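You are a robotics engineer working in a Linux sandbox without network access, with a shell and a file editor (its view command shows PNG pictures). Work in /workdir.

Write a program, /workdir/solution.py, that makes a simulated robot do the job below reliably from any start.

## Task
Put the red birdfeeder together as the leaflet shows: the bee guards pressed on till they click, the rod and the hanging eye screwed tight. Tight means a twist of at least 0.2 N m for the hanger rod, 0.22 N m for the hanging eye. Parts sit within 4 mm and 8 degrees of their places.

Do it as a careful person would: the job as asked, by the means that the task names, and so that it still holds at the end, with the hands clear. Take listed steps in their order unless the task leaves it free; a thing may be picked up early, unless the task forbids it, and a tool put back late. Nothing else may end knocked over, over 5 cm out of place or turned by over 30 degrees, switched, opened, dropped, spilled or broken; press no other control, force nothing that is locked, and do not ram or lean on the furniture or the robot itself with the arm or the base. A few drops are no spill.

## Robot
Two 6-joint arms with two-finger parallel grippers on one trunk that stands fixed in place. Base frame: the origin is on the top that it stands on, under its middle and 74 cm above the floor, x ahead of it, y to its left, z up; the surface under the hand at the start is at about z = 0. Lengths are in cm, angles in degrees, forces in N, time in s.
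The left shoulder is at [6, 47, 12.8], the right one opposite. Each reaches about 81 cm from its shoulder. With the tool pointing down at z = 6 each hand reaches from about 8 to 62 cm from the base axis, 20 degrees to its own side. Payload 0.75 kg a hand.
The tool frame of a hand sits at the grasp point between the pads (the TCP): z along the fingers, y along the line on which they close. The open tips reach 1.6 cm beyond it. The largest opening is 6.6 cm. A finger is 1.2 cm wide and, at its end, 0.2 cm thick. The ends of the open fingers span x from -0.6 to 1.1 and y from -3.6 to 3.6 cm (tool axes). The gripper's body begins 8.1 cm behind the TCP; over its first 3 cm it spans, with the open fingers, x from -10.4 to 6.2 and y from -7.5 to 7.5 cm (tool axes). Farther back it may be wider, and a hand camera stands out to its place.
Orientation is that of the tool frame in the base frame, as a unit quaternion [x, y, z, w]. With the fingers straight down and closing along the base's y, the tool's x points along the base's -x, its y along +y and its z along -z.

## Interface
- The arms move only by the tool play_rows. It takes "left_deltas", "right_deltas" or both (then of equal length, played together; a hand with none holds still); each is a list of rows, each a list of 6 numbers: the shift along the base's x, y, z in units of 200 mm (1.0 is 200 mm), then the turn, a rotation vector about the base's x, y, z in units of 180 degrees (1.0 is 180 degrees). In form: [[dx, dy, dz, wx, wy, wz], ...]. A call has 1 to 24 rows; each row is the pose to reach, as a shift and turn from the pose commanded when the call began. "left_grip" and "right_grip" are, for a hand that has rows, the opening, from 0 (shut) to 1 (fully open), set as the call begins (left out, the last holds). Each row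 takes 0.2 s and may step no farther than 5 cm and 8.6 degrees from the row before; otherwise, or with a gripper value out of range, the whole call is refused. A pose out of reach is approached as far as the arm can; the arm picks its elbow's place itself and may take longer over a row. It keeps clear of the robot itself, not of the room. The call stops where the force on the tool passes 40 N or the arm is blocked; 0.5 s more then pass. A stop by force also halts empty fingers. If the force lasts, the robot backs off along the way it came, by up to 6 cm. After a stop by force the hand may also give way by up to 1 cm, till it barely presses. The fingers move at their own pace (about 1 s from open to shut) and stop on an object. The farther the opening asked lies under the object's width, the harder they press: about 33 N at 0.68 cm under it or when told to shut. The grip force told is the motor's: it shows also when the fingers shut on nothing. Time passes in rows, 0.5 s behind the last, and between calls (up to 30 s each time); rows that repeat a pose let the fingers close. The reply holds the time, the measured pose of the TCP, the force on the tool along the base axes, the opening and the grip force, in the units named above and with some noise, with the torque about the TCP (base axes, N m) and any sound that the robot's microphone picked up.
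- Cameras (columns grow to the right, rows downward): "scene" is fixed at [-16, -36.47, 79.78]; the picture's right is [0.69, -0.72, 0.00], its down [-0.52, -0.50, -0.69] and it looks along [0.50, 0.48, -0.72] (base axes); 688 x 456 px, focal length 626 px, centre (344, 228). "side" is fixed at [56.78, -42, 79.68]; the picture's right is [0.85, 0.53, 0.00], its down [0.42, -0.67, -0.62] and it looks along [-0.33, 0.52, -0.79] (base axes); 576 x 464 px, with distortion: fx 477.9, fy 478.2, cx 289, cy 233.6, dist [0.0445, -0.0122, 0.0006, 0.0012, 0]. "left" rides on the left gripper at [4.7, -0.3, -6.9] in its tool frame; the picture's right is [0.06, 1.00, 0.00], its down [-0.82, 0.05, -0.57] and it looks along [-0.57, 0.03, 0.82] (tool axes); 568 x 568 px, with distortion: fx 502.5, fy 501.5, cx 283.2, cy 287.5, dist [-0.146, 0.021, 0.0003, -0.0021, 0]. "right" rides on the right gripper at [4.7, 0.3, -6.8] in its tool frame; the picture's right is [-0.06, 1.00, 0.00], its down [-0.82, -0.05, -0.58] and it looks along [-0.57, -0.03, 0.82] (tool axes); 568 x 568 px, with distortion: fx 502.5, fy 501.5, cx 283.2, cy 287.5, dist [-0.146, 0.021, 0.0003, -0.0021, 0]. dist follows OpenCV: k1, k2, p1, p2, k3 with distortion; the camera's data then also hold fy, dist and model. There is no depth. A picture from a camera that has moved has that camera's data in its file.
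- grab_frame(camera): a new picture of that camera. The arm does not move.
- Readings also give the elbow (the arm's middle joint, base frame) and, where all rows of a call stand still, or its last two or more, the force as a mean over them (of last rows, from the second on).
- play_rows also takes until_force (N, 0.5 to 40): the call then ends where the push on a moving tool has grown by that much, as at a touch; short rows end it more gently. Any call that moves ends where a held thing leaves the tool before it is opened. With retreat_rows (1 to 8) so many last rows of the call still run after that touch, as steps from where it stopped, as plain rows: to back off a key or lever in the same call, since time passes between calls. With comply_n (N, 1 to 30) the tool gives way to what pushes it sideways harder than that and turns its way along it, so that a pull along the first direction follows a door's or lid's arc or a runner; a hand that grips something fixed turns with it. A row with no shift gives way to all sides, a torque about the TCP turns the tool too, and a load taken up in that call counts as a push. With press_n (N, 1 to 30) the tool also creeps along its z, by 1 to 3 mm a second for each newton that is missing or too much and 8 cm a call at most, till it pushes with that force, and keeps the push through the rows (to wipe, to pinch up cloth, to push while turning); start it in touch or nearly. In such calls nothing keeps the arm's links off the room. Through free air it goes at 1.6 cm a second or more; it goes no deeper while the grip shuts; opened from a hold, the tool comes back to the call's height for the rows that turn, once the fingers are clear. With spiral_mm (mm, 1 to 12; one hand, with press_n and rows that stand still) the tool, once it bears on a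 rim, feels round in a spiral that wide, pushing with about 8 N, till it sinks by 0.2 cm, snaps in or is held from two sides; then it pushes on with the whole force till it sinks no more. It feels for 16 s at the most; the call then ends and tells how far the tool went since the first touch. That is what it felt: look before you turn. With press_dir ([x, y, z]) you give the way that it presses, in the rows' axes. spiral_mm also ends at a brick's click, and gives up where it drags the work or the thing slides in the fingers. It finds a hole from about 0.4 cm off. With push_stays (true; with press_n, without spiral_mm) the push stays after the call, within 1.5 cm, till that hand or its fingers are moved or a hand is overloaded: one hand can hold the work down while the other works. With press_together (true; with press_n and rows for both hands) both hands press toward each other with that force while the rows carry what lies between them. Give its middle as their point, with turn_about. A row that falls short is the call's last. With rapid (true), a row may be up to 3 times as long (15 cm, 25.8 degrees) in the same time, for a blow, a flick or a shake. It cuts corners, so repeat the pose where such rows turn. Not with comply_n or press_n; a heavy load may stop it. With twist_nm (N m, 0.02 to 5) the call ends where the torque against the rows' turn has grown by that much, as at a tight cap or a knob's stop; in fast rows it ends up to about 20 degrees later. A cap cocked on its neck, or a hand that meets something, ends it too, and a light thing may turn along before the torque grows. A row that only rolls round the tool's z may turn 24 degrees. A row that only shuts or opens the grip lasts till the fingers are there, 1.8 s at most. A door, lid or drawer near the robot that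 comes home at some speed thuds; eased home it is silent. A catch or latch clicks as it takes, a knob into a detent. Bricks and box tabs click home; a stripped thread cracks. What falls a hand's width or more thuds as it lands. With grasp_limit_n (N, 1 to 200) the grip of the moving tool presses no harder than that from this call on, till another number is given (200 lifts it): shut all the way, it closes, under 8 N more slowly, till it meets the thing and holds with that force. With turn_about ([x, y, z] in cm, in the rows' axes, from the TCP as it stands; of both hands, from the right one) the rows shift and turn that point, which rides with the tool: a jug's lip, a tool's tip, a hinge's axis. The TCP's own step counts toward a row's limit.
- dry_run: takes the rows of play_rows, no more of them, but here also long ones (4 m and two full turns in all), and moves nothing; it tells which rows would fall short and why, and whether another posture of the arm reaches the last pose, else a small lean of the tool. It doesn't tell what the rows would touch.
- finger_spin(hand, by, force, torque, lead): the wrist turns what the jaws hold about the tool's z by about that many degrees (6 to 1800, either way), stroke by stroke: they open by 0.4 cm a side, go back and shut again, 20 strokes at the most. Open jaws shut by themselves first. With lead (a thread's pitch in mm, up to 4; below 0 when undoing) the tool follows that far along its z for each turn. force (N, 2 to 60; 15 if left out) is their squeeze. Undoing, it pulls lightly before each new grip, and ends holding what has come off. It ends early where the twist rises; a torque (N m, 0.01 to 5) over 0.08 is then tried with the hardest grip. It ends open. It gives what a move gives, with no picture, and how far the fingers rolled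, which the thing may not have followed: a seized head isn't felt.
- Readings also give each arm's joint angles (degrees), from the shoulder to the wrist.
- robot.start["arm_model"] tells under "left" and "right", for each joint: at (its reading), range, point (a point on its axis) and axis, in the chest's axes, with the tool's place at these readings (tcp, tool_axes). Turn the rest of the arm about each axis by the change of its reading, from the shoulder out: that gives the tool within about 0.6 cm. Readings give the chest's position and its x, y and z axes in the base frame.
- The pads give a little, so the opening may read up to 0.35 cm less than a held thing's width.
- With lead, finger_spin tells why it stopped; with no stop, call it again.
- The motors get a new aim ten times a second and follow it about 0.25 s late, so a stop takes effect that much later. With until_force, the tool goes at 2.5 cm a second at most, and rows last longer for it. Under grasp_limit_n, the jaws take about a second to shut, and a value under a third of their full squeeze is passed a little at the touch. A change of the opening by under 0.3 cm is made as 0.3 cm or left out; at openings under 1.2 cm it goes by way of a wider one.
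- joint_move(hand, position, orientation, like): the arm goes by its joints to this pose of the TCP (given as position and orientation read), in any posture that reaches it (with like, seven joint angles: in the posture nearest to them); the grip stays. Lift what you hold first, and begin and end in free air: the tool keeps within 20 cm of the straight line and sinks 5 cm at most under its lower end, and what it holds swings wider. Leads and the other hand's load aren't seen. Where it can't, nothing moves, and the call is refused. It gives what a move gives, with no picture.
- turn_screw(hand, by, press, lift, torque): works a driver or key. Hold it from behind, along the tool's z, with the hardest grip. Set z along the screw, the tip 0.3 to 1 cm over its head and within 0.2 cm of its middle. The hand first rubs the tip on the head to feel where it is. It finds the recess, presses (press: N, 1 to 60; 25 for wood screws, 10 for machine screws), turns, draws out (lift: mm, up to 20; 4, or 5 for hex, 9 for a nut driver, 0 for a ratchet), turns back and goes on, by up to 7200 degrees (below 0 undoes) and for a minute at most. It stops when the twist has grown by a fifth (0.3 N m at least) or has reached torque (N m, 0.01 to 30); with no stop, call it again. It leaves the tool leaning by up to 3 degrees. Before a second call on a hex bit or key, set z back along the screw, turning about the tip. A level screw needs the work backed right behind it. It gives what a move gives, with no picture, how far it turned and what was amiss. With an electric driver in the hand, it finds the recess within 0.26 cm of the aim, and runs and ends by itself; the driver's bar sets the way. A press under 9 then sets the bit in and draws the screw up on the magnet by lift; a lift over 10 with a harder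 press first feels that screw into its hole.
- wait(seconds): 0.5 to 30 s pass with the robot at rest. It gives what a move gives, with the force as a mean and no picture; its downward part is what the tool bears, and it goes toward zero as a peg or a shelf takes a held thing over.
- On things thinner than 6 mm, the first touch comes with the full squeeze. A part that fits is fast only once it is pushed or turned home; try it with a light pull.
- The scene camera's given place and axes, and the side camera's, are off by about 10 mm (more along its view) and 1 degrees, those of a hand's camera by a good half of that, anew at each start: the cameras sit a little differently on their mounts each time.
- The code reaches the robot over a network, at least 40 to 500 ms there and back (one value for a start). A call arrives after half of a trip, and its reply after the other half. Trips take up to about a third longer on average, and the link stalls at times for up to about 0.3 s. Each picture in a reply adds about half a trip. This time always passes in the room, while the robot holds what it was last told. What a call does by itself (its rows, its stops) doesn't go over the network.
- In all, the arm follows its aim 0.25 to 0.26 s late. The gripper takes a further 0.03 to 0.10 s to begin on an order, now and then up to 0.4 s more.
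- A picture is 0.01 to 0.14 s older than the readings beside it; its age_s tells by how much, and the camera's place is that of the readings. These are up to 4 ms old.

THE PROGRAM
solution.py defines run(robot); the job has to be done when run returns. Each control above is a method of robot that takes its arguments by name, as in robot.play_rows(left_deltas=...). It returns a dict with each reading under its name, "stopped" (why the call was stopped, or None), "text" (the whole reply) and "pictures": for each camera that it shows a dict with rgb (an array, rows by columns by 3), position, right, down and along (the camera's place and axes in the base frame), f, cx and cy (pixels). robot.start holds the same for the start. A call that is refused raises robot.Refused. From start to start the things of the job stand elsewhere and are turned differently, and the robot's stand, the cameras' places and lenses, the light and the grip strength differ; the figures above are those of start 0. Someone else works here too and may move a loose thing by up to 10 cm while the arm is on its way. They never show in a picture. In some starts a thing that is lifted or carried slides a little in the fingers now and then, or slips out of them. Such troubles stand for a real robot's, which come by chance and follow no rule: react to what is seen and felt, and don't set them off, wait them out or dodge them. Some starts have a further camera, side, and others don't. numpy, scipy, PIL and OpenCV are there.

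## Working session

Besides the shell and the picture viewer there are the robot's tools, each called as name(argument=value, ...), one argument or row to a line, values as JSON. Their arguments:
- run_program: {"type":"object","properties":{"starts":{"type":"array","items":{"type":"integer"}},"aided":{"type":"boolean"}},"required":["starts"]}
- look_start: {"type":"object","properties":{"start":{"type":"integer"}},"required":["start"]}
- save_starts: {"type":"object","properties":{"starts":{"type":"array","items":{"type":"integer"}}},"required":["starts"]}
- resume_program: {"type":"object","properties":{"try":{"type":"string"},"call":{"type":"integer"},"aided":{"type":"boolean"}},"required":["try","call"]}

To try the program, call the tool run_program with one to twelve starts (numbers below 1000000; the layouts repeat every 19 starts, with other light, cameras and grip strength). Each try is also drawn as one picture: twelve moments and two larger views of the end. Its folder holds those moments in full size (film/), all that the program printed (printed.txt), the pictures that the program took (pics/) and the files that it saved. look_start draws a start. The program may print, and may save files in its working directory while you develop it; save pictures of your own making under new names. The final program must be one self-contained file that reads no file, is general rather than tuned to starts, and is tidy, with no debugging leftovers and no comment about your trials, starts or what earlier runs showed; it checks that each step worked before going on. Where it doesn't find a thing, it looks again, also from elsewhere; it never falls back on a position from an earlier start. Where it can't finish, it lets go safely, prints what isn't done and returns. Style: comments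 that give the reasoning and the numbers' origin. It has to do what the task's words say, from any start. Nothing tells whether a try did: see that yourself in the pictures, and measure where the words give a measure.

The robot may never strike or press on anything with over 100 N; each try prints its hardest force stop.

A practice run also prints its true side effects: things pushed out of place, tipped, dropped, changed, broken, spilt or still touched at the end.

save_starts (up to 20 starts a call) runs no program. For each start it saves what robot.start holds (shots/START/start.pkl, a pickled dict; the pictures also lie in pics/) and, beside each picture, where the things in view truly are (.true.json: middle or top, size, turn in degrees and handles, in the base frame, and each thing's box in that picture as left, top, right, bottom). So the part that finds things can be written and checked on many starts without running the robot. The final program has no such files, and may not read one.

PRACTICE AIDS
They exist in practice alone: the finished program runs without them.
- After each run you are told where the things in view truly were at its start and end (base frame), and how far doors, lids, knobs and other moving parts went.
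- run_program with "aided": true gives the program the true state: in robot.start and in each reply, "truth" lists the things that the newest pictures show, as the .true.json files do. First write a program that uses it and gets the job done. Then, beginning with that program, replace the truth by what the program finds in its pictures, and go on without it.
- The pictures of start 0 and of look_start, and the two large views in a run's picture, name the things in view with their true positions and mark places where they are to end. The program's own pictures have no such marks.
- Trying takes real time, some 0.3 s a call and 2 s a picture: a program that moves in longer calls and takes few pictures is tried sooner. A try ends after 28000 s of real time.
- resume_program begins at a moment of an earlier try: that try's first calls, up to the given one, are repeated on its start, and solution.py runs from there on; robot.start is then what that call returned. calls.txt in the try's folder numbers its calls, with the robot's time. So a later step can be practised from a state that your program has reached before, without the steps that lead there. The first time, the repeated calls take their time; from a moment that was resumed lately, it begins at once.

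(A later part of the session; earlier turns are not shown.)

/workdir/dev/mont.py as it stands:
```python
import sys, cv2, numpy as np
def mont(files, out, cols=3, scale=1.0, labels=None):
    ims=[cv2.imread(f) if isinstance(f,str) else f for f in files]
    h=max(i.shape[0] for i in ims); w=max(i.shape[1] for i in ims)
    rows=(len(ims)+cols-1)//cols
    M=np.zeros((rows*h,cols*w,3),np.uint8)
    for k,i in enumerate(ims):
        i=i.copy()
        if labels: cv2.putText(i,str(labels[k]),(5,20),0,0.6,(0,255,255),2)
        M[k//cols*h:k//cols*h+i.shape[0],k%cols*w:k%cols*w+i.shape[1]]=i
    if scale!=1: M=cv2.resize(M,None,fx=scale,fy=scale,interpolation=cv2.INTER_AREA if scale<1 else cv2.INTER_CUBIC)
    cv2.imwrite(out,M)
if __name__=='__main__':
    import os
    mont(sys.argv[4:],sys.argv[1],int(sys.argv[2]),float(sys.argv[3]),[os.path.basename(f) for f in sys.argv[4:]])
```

```bash
cd /workdir && ls -la . src dev runs && cat build.sh
```

```text
.:
total 60
drwxr-xr-x  9 agent agent  4096 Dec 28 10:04 .
drwxr-xr-x 22 root  root   4096 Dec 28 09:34 ..
drwxr-xr-x  2 agent agent  4096 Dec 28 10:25 __pycache__
-rwxr-xr-x  1 agent agent   254 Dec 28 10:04 build.sh
drwxr-xr-x  3 agent agent  4096 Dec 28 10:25 dev
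drwxr-xr-x  2 agent agent  4096 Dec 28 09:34 pics
drwxr-xr-x 12 agent agent  4096 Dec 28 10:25 runs
drwxr-xr-x 21 agent agent  4096 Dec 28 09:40 shots
-rw-r--r--  1 agent agent 16101 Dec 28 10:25 solution.py
drwxr-xr-x  2 agent agent  4096 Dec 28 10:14 src
drwxr-xr-x  3 agent agent  4096 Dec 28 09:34 start0

dev:
total 60
drwxr-xr-x 3 agent agent 4096 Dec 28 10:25 .
drwxr-xr-x 9 agent agent 4096 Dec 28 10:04 ..
-rw-r--r-- 1 agent agent  490 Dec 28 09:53 an1.py
-rw-r--r-- 1 agent agent 1766 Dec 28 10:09 e1.py
-rw-r--r-- 1 agent agent 1999 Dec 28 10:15 e2.py
-rw-r--r-- 1 agent agent 1010 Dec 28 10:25 e3.py
-rw-r--r-- 1 agent agent 1687 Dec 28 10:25 exp_common.py
-rw-r--r-- 1 agent agent 1411 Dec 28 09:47 kin.py
-rw-r--r-- 1 agent agent 2110 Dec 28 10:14 lib.py
-rw-r--r-- 1 agent agent  786 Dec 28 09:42 mont.py
drwxr-xr-x 2 agent agent 4096 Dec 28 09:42 out
-rw-r--r-- 1 agent agent 2161 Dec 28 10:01 study.py
-rw-r--r-- 1 agent agent 2818 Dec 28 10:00 study2.py
-rw-r--r-- 1 agent agent  931 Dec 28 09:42 tab.py
-rw-r--r-- 1 agent agent 3858 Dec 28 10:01 vis.py

runs:
total 48
drwxr-xr-x 12 agent agent 4096 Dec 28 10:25 .
drwxr-xr-x  9 agent agent 4096 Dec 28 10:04 ..
drwxr-xr-x  3 agent agent 4096 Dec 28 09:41 002_start1
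drwxr-xr-x  4 agent agent 4096 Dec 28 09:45 003_start0
drwxr-xr-x  4 agent agent 4096 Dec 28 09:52 004_start0
drwxr-xr-x  4 agent agent 4096 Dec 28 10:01 005_start0
drwxr-xr-x  4 agent agent 4096 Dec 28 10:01 005_start4
drwxr-xr-x  4 agent agent 4096 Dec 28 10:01 005_start7
drwxr-xr-x  4 agent agent 4096 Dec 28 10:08 006_start0
drwxr-xr-x  4 agent agent 4096 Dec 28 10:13 007_start0
drwxr-xr-x  4 agent agent 4096 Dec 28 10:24 008_start0
drwxr-xr-x  4 agent agent 4096 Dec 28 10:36 009_start0

src:
total 24
drwxr-xr-x 2 agent agent 4096 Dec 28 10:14 .
drwxr-xr-x 9 agent agent 4096 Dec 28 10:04 ..
-rw-r--r-- 1 agent agent 1606 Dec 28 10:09 10_head.py
-rw-r--r-- 1 agent agent 8079 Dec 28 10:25 20_arm.py
-rw-r--r-- 1 agent agent 3719 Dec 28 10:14 30_shot.py
#!/bin/bash
# ./build.sh            -> final program;  ./build.sh dev/e1.py -> library + experiment
cd /workdir
if [ -z "$1" ]; then cat src/*.py > solution.py; else cat src/*.py dev/exp_common.py "$@" > solution.py; fi
python3 -m py_compile solution.py
```

```bash
cd /workdir && cat src/*.py
```

```text
import cv2
import numpy as np
from scipy.optimize import least_squares
from scipy.spatial.transform import Rotation

UP = np.array([0.0, 0.0, 1.0])


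class Trouble(Exception):
    """A step that didn't work and that the caller may try again."""


def unit(v):
    return v / np.linalg.norm(v, axis=-1, keepdims=True)


def turn(vector):
    """Rotation matrix of a rotation vector in degrees."""
    return cv2.Rodrigues(np.radians(np.asarray(vector, float)))[0]


def turn_of(matrix):
    """Rotation vector in degrees of a rotation matrix."""
    return Rotation.from_matrix(matrix).as_rotvec(degrees=True)


def heading(degrees):
    return np.array([np.cos(np.radians(degrees)), np.sin(np.radians(degrees)), 0.0])


def bearing(v):
    return float(np.degrees(np.arctan2(v[1], v[0])))


def wrap(degrees, period=360.0):
    return (degrees + period / 2) % period - period / 2


def at_height(p, z):
    return np.array([p[0], p[1], z], float)


def apart(a, b):
    """Distance as seen from above."""
    return float(np.hypot(a[0] - b[0], a[1] - b[1]))


def tool_axes(yaw, lean=0.0):
    """Fingers down and the camera looking toward yaw; lean swings the tips that way."""
    return turn([0, 0, yaw]) @ turn([0, 180 - lean, 0])


def between(start, goal, step, degrees):
    """Poses from start to goal, no farther apart than step and degrees."""
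    shift, swing = goal[0] - start[0], turn_of(goal[1] @ start[1].T)
    n = int(max(np.linalg.norm(shift) / step, np.linalg.norm(swing) / degrees)) + 1
    return [(start[0] + shift * s, turn(swing * s) @ start[1]) for s in np.arange(1, n + 1) / n]


# ------------------------------------------------------------------ the arms

MOVING = [0, 1, 3, 4, 5, 6]      # the third of the seven readings is no joint here
# Half the angle by which each joint trails its command through friction, in
# degrees, measured by moving to and fro in small steps.
SLACK = np.array([0.27, 0.48, 0.42, 0.12, 0.10, 0.20])


class Arm:
    """One arm: its kinematics, the errors of its readings, and moves in true coordinates."""

    def __init__(self, robot, side):
        self.robot, self.side = robot, side
        model, start = robot.start["arm_model"][side], robot.start
        chest = np.array(start["chest position"])
        self.q0 = np.array(model["at"])[MOVING]
        self.limits = np.array(model["range"])[MOVING]
        self.points = np.array(model["point"])[MOVING] + chest
        self.axes = unit(np.array(model["axis"])[MOVING])
        self.tcp0 = np.array(model["tcp"]) + chest
        self.tool0 = Rotation.from_matrix(np.array(model["tool_axes"]).T).as_matrix()
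        self.shoulder = self.points[1]
        self.offsets = np.zeros(6)      # true joint angle less its reading
        self.mount = np.zeros(6)        # the camera's shift and turn, in its own axes
        self.trail = np.zeros(6)        # where each joint's command lies within its slack
        self.opening = 6.6
        self.take(start)

    def take(self, reply):
        """Keep the readings of a reply."""
        side = self.side
        self.read_p = np.array(reply[side + "_position"], float)
        self.read_R = Rotation.from_quat(reply[side + "_orientation"]).as_matrix()
        self.q = np.array(reply[side + "_joint angles"], float)[MOVING]
        self.width = reply[side + "_grip_width"]
        self.force = np.array(reply[side + "_ft_force"], float)
        self.torque = np.array(reply[side + "_ft_torque"], float)

    def chain(self, q):
        """Tool pose, and a point and the direction of each joint's axis, at angles q."""
        R, t, points, axes = np.eye(3), np.zeros(3), [], []
        for point, axis, angle in zip(self.points, self.axes, q - self.q0):
            points.append(R @ point + t)
            axes.append(R @ axis)
            step = turn(axis * angle)
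            t, R = t + R @ (point - step @ point), R @ step
        return R @ self.tcp0 + t, R @ self.tool0, np.array(points), np.array(axes)

    def jacobian(self, q):
        """Tool shift (cm) and turn (degrees) per degree of each joint."""
        p, _, points, axes = self.chain(q)
        return np.vstack([np.radians(np.cross(axes, p - points)).T, axes.T])

    def solve(self, p, R, q):
        """True joint angles near q for a pose, or None where there are none."""
        q = np.array(q, float)
        for _ in range(40):
            p1, R1 = self.chain(q)[:2]
            miss = np.r_[p - p1, turn_of(R @ R1.T)]
            if np.abs(miss).max() < 1e-3:
                return q
            J = self.jacobian(q)
            step = np.linalg.solve(J.T @ J + 1e-5 * np.eye(6), J.T @ miss)
            q += step * min(1.0, 25 / np.abs(step).max())
        return None

    def corrected(self, q, p, R):
        """A pose read at angles q, moved as the joint offsets move it."""
        p0, R0 = self.chain(q)[:2]
        p1, R1 = self.chain(q + self.offsets)[:2]
        return p + p1 - p0, R1 @ R0.T @ R

    def pose(self):
        return self.corrected(self.q, self.read_p, self.read_R)

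    def commands(self, path):
        """Commanded poses that take the true tool through path, with the slack taken up.

        The first is the pose that is commanded now. Also gives the slack's state at the end.
        """
        q = self.solve(*self.pose(), self.q + self.offsets)
        trail = self.trail.copy()
        poses = [self.chain(q - self.offsets + trail * SLACK)[:2]]
        for p, R in path:
            goal = self.solve(p, R, q)
            if goal is None:
                raise Trouble("a pose is out of reach")
            trail = np.clip(trail + (goal - q) / 0.04, -1, 1)
            q = goal
            poses += between(poses[-1], self.chain(q - self.offsets + trail * SLACK)[:2], 4.9, 8.5)
        return poses, trail

    def play(self, rows, opening=None, **options):
        if opening is not None:
            self.opening = opening
            options[self.side + "_grip"] = float(np.clip(opening / 6.6, 0, 1))
        reply = self.robot.play_rows(**{self.side + "_deltas": rows}, **options)
        self.take(reply)
        return reply

    def follow(self, path, opening=None, **options):
        poses, self.trail = self.commands(path)
        for k in range(0, len(poses) - 1, 24):
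            p0, R0 = poses[k]
            rows = [np.r_[(p - p0) / 20, turn_of(R @ R0.T) / 180].tolist() for p, R in poses[k + 1:k + 25]]
            reply = self.play(rows, opening, **options)
            if reply["stopped"]:
                break
        return reply

    def roll(self, p, R):
        """The tool's yaw against the arm's own direction, which is what the last joint has to give."""
        return wrap(bearing(-R[:, 0]) - bearing(p - self.shoulder))

    def line(self, start, goal, step=3.8):
        """Poses on the straight line to goal, turning the way round that the wrist allows."""
        (p0, R0), (p1, R1) = start, goal
        spin = (self.roll(p1, R1) - self.roll(p0, R0)
                + wrap(bearing(p1 - self.shoulder) - bearing(p0 - self.shoulder)))
        swing = turn_of(turn([0, 0, -spin]) @ R1 @ R0.T)
        n = int(max(np.linalg.norm(p1 - p0) / step, np.hypot(spin, np.linalg.norm(swing)) / 7.5)) + 1
        return [(p0 + (p1 - p0) * s, turn([0, 0, spin * s]) @ turn(swing * s) @ R0)
                for s in np.arange(1, n + 1) / n]

    def move(self, p, R=None, step=3.8, opening=None, **options):
        here = self.pose()
        goal = np.asarray(p, float), here[1] if R is None else R
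        return self.follow(self.line(here, goal, step), opening, **options)

    def aim(self, target, point=(0, 0, 0), within=0.04, tries=5):
        """Bring a point of the tool over target with the wrist alone; gives the miss that is left.

        The wrist's joints stick least, and 3 mm at the tips are under a degree for them.
        """
        for attempt in range(tries + 1):
            p, R = self.pose()
            spot = p + R @ point
            miss = (target - spot)[:2]
            if np.linalg.norm(miss) < within or attempt == tries:
                return float(np.linalg.norm(miss))
            _, _, points, axes = self.chain(self.q + self.offsets)
            lever = np.radians(np.cross(axes[3:5], spot - points[3:5]))[:, :2].T
            change, trail = np.zeros(6), self.trail.copy()
            change[3:5] = np.clip(np.linalg.solve(lever, miss), -2, 2)
            change[np.abs(change) < 0.06] = 0
            trail[change != 0] = np.sign(change[change != 0])
            p0, R0 = self.chain(self.q)[:2]
            p1, R1 = self.chain(self.q + change + (trail - self.trail) * SLACK)[:2]
            self.trail = trail
            self.play([np.r_[(p1 - p0) / 20, turn_of(R1 @ R0.T) / 180].tolist()])

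    def nudge(self, changes, **options):
        """Rows that change the commanded joint angles by each of changes in turn."""
        p0, R0 = self.chain(self.q)[:2]
        poses = [self.chain(self.q + change)[:2] for change in changes]
        return self.play([np.r_[(p - p0) / 20, turn_of(R @ R0.T) / 180].tolist() for p, R in poses], **options)

    def sink(self, depth, step=0.5, **options):
        """Go down by the shoulder alone: one sliding joint gives a clean arc, three give a zigzag."""
        change = np.zeros(6)
        change[1] = -depth / self.jacobian(self.q)[2, 1]
        slack = np.zeros(6)
        slack[1] = (np.sign(change[1]) - self.trail[1]) * SLACK[1]
        self.trail[1] = np.sign(change[1])
        n = int(abs(depth) / step) + 1
        return self.nudge([slack + change * k / n for k in range(1, n + 1)], **options)

    def grip(self, opening, **options):
        return self.play([[0.0] * 6], opening, **options)


# --------------------------------------------------------------- the pictures

class Shot:
    """A picture from a hand's camera, placed with the arm's present calibration."""

    def __init__(self, arm, picture):
        self.arm, self.q, self.width = arm, arm.q.copy(), arm.width
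        self.focal = np.array([picture["f"], picture.get("fy", picture["f"])])
        self.middle = np.array([picture["cx"], picture["cy"]], float)
        self.dist = np.array(picture.get("dist", np.zeros(5)), float)
        self.read_c = np.array(picture["position"], float)
        self.read_R = Rotation.from_matrix(
            np.c_[picture["right"], picture["down"], picture["along"]]).as_matrix()
        self.read_tool = arm.read_p.copy(), arm.read_R.copy()
        self.joints = arm.chain(self.q)[2:]
        # The table is grey and fills most of the view: dividing by its colour takes out
        # the camera's brightness and cast, and leaves the table at about 1.
        rgb = picture["rgb"].astype(np.float32)
        some = rgb[::4, ::4].reshape(-1, 3)
        grey = some[(some.min(1) > 0.7 * some.max(1)) & (some.max(1) > 80)]
        self.rgb = rgb / (np.median(grey, 0) if len(grey) > 200 else np.float32(150))
        self.place()

    def posed(self, offsets, mount):
        """The camera's place and axes under the given joint offsets and mount error."""
        c, R = self.read_c + self.read_R @ mount[:3], self.read_R @ turn(mount[3:])
        for point, axis, angle in zip(self.joints[0][::-1], self.joints[1][::-1], offsets[::-1]):
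            step = turn(axis * angle)
            c, R = point + step @ (c - point), step @ R
        return c, R

    def place(self):
        self.c, self.R = self.posed(self.arm.offsets, self.arm.mount)
        self.tool = self.arm.corrected(self.q, *self.read_tool)

    def project(self, points):
        """Pixels of points of the base frame; far outside the picture where there are none."""
        X = (np.asarray(points, float) - self.c) @ self.R
        depth = np.maximum(X[..., 2], 0.1)
        x, y = X[..., 0] / depth, X[..., 1] / depth
        k1, k2, p1, p2, k3 = self.dist
        r = np.minimum(x * x + y * y, 1.3)      # beyond this the lens formula folds back
        gain = 1 + r * (k1 + r * (k2 + r * k3))
        bent = np.stack([x * gain + 2 * p1 * x * y + p2 * (r + 2 * x * x),
                         y * gain + p1 * (r + 2 * y * y) + 2 * p2 * x * y], -1)
        return np.where((r < 1.3)[..., None], bent * self.focal + self.middle, -999.0)

    def rays(self, pixels):
        """Lines of sight in the camera's own axes, with a depth of 1."""
        K = np.array([[self.focal[0], 0, self.middle[0]], [0, self.focal[1], self.middle[1]], [0, 0, 1]])
        flat = cv2.undistortPointsIter(np.array(pixels, float).reshape(-1, 1, 2), K, self.dist,
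                                       None, None, (3, 30, 1e-9)).reshape(-1, 2)
        return np.c_[flat, np.ones(len(flat))]

    def on_level(self, pixels, z):
        sight = self.rays(pixels) @ self.R.T
        return self.c + sight * (z - self.c[2]) / np.minimum(sight[:, 2:], -0.05)

    def read(self, pixels, image=None):
        pixels = np.asarray(pixels, np.float32)
        return cv2.remap(self.rgb if image is None else image, pixels[..., 0], pixels[..., 1],
                         cv2.INTER_LINEAR, borderMode=cv2.BORDER_CONSTANT, borderValue=0)

    def from_above(self, low, high, z, step, image=None):
        """The level z as a map: rows run along x and columns along y."""
        x, y = np.meshgrid(np.arange(low[0], high[0], step), np.arange(low[1], high[1], step), indexing="ij")
        return self.read(self.project(np.stack([x, y, np.full_like(x, z)], -1)), image)
```

```bash
cd /workdir && cat dev/exp_common.py dev/e3.py dev/lib.py dev/vis.py
```

```text
import pickle, time
LOG=[]; _f=open('log.txt','w')
np.set_printoptions(precision=2,suppress=True,linewidth=200)
def say(*a): print(*a,file=_f,flush=True)
def snap(arm,tag='',cam=None):
    o=arm.robot.grab_frame(camera=cam or arm.side)
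    LOG.append(dict(tag=tag,side=arm.side,pic=o['pictures'][cam or arm.side],q=arm.q.copy(),rp=(arm.read_p,arm.read_R),pose=arm.pose(),width=arm.width,truth=o.get('truth')))
    pickle.dump(LOG,open('log.pkl','wb'))
    return o
_play=Arm.play
def extra(o): return [l for l in o['text'].split('\n') if not l.startswith(('left_','right_','chest','clock','left joints','right joints'))]
def play(self,rows,opening=None,**k):
    o=_play(self,rows,opening,**k); p,R=self.pose()
    say('   %6.1f'%o['clock'],self.side[0],len(rows),p,'tilt',R[:2,2]*57.3,'yaw %.0f'%bearing(-R[:,0]),'F',self.force,'Tz %.2f'%self.torque[2],'w',self.width,k or '',*[e[:150] for e in extra(o)])
    return o
Arm.play=play
def tr(o,name,near=None):
    L=[t for t in o['truth'] if t['name']==name]
    if near is not None: L.sort(key=lambda t:apart(t['centre'],near))
    t=L[0]; say('TRUTH',name,t['centre'],'yaw',t['yaw'],'tilt',t['tilt'],t['foot_top_z']); return t
def setup(robot):
    L=Arm(robot,'left'); R=Arm(robot,'right')
    L.offsets=np.array([-0.41,0.12,0.11,0.62,-0.14,1.74]); R.offsets=np.array([-0.82,-0.27,0.18,2.68,-0.26,-4.4])
    return L,R
def pick(A,c,z,yaw,w,hover=9):
    Q=tool_axes(yaw)
    A.move(at_height(c,hover),Q,opening=w); A.move(at_height(c,z+1),Q); A.aim(at_height(c,0),within=0.08); A.move(at_height(c,z)); 
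    A.grip(0); p,R=A.pose(); say('held off',(at_height(c,0)-p)@R)
    A.move(at_height(c,hover),Q)
    return (at_height(c,0)-p)@R
def roll(A,deg,**k):
    z=A.read_R[:,2]; n=int(abs(deg)/23.5)+1
    out=None
    for part in np.array_split(np.arange(n),(n+6)//7):
        out=A.play([[0,0,0]+list(z*deg/n*(i+1)/180) for i in range(len(part))],**k)
        if out['stopped']: break
    say('      J6',A.q[5]); return out
def run(robot):
    L,R=setup(robot); L.trail=np.array([1,1,1,1,1,1.])*0; L.trail[1]=1
    D=np.array([28.02,19.55,0])
    L.move(L.pose()[0]+[0,0,2]); L.move(at_height(D,15.6),tool_axes(-50)); L.sink(0.6); L.aim(D,[0.03,-0.15,7.68]); o=snap(L); tr(o,'hanger rod'); tr(o,'nectar dish')
    o=L.sink(2.5,until_force=6); tr(o,'hanger rod'); snap(L)
    o=L.play([[0]*6]*4,press_n=5); tr(o,'hanger rod')
    for k in range(3):
        o=roll(L,60,press_n=4,twist_nm=0.15); tr(o,'hanger rod'); tr(o,'nectar dish')
        if o['stopped']: break
    snap(L)
    o=robot.finger_spin(hand='left',by=360,force=15,lead=1.0); L.take(o); say(o['clock'],L.pose()[0],extra(o)); tr(o,'hanger rod'); tr(o,'nectar dish'); snap(L,'spun')
import glob,pickle,sys,os,types
sys.path.insert(0,'/workdir/dev')
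from mont import mont
exec(compile(''.join(open(f).read() for f in sorted(glob.glob('/workdir/src/*.py'))),'SRC','exec'))
np.set_printoptions(precision=2,suppress=True,linewidth=200)
CAL={(0,'right'):([-0.82,-0.27,0.18,2.68,-0.26,-4.4],[-0.48,0.22,-0.2,-0.4,0.23,-0.09]),(0,'left'):([-0.41,0.12,0.11,0.62,-0.14,1.74],[0.14,0.03,-0.19,0.01,-0.35,-0.38]),
 (4,'right'):([0.29,0.14,-0.05,0.03,-0.81,3.62],[-0.91,0.03,0.13,0.42,-0.11,0.66]),(7,'right'):([1.28,0.24,-0.43,-2.68,-1.14,-1.79],[0.47,-0.25,0.31,0.17,-0.04,-0.24]),(7,'left'):([-0.85,-0.16,0.1,1.,0.89,0.4],[0.11,-0.04,0.11,1.,-0.16,-0.12])}
def arms_of(n,start=None):
    rb=types.SimpleNamespace(start=start or pickle.load(open(f'/workdir/shots/{n%19}/start.pkl','rb')))
    A={s:Arm(rb,s) for s in('left','right')}
    for s in A:
        if (n,s) in CAL: A[s].offsets,A[s].mount=map(np.array,CAL[n,s])
    return A
def shot_of(A,v):
    a=A[v['side']]
    if 'read' in v: a.take(v['read'])
    else:
        a.q=v['q']; a.width=v['width']
        if 'rp' in v: a.read_p,a.read_R=v['rp']
        else: a.read_p,a.read_R=a.chain(a.q)[:2]
    return Shot(a,v['pic'])
def bgr(im): return np.clip(im*150,0,255).astype(np.uint8)[...,::-1].copy()
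def side_view(S,c,w,z0,z1,k=60):
    d=unit(at_height(np.array(c)-S.c,0)); e=np.cross(d,UP)
    z,u=np.meshgrid(np.arange(z1,z0,-1/k),np.arange(-w,w,1/k),indexing='ij')
    im=bgr(S.read(S.project(at_height(c,0)+u[...,None]*e+z[...,None]*UP)))
    for zz in np.arange(np.ceil(z0),z1,0.5):
        y=int((z1-zz)*k); cv2.line(im,(0,y),(im.shape[1] if zz%1==0 else 20,y),(255,255,0),1)
        if zz%1==0: cv2.putText(im,'%g'%zz,(0,y-2),0,0.5,(255,0,0),1)
    for uu in np.arange(-int(w),w,1): x=int((uu+w)*k); cv2.line(im,(x,0),(x,im.shape[0]),(255,255,0),1)
    return im
def top_view(S,c,w,z,k=60):
    im=bgr(S.from_above(np.array(c[:2])-w,np.array(c[:2])+w,z,1/k))
    for uu in np.arange(-int(w),w,1):
        x=int((uu+w)*k); cv2.line(im,(x,0),(x,im.shape[0]),(255,255,0),1); cv2.line(im,(0,x),(im.shape[0],x),(255,255,0),1)
    return im
import cv2, numpy as np
from scipy.spatial.transform import Rotation as Rot
UP=np.array([0,0,1.])
def unit(v): return v/np.linalg.norm(v,axis=-1,keepdims=True)
class Shot:
    def __init__(s,pic):
        s.f=np.array([pic['f'],pic.get('fy',pic['f'])]); s.c0=np.array([pic['cx'],pic['cy']]); s.dist=np.array(pic.get('dist',np.zeros(5)),float)
        s.c=np.array(pic['position'],float); s.R=Rot.from_matrix(np.c_[pic['right'],pic['down'],pic['along']]).as_matrix()
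        im=pic['rgb'].astype(np.float32)
        sm=im[::4,::4].reshape(-1,3); m=(sm.min(1)>0.7*sm.max(1))&(sm.max(1)>70)
        grey=np.median(sm[m],0) if m.sum()>200 else np.ones(3)*150
        s.im=im/grey.astype(np.float32)
    def pix(s,X):
        x=X[...,0]/X[...,2]; y=X[...,1]/X[...,2]; k1,k2,p1,p2,k3=s.dist; r=x*x+y*y; g=1+r*(k1+r*(k2+r*k3))
        uv=np.stack([x*g+2*p1*x*y+p2*(r+2*x*x),y*g+p1*(r+2*y*y)+2*p2*x*y],-1)*s.f+s.c0
        uv[(X[...,2]<0.5)|(r>1.3)]=-999
        return uv
    def project(s,X): return s.pix((np.asarray(X,float)-s.c)@s.R)
    def rays(s,uv):
        K=np.array([[s.f[0],0,s.c0[0]],[0,s.f[1],s.c0[1]],[0,0,1]])
        x=cv2.undistortPointsIter(np.array(uv,float).reshape(-1,1,2),K,s.dist,None,None,(3,30,1e-9)).reshape(-1,2)
        return np.c_[x,np.ones(len(x))]
    def on_plane(s,uv,z):
        w=s.rays(uv)@s.R.T; return s.c+w*((z-s.c[2])/w[:,2:])
    def sample(s,uv,im=None):
        uv=uv.astype(np.float32)
        return cv2.remap(s.im if im is None else im,uv[...,0],uv[...,1],cv2.INTER_LINEAR,borderMode=cv2.BORDER_CONSTANT,borderValue=0)
    def flat(s,lo,hi,z,step):
        x,y=np.meshgrid(np.arange(lo[0],hi[0],step),np.arange(lo[1],hi[1],step),indexing='ij')
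        return s.sample(s.project(np.stack([x,y,np.full_like(x,z)],-1)))
def ringk(r0,r1):
    n=int(np.ceil(r1)); d=np.hypot(*np.mgrid[-n:n+1,-n:n+1]); return ((d>=r0)&(d<=r1)).astype(np.uint8)
def polar(s,c,radii,n=36):
    a=np.arange(n)*2*np.pi/n; d=np.c_[np.cos(a),np.sin(a),0*a]
    return s.sample(s.project(c+d[:,None]*np.asarray(radii)[None,:,None])),d
def fit_hole(s,c,r):
    c=np.array(c,float)
    for it in range(3):
        rad=np.linspace(0,2*r,41); P,d=polar(s,c,rad,24); I=P[...,0]+P[...,1]
        out=np.median(I[:,32:38],1); inn=I[:,10:16].mean(1)
        mid=(out+inn)/2
        k=np.array([40-np.argmax((I[i,:36]<mid[i])[::-1])-5 for i in range(24)]).clip(1,38)
        i=np.arange(24); e=rad[k]+(mid-I[i,k])/np.maximum(I[i,k+1]-I[i,k],1e-3)*rad[1]; e=e.clip(0,2*r)
        A=np.c_[d[:,:2],np.ones(24)]; w=np.ones(24)
        for _ in range(4):
            x=np.linalg.lstsq(A*w[:,None],e*w,rcond=None)[0]; res=e-A@x; w=1/np.sqrt(1+(res/(0.08*r))**2)
        c[:2]+=x[:2]
    return c,x[2],np.median(np.abs(res))
def holes(s,z,r,r0,r1,step):
    b=s.on_plane([[0,0],[567,0],[0,450],[567,450],[283,0],[283,567]],z)[:,:2]
    lo=np.maximum(b.min(0),np.maximum(s.c[:2]-45,[0,-50])); hi=np.minimum(b.max(0),np.minimum(s.c[:2]+45,[66,62]))
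    F=s.flat(lo,hi,z,step); I=(F[...,0]+F[...,1])/2
    k=ringk(0,r*0.8/step).astype(np.float32); disc=cv2.filter2D(I,-1,k/k.sum())
    ring=cv2.erode(I,ringk(r0/step,r1/step)); sc=(ring-disc)/(ring+0.2)
    pk=np.argwhere((sc>0.1)&(sc>=cv2.dilate(sc,np.ones((9,9)))))
    return [(np.r_[lo+p*step,z],sc[tuple(p)]) for p in pk]
def flowers(s):
    out=[]
    for c,sc in holes(s,0.85,0.4,0.6,1.0,0.1):
        c,r,e=fit_hole(s,c,0.4)
        P,d=polar(s,c,[0.7,0.9,1.1]); col=np.median(P.reshape(-1,3),0)
        if 0.33<r<0.5 and e<0.03 and col.min()>0.8*col.max(): out.append((c,r,e,sc))
    return out
def guards(s):
    out=[]
    for c,sc in holes(s,1.72,0.17,0.3,0.5,0.05):
        P,d=polar(s,c,[0.35,0.45]); col=np.median(P.reshape(-1,3),0)
        if col[2]>0.5*col[1] or col[1]<0.65*col[0]: continue
        c,r,e=fit_hole(s,c,0.17)
        if 0.1<r<0.25 and e<0.03: out.append((c,r,e,sc))
    return out
```

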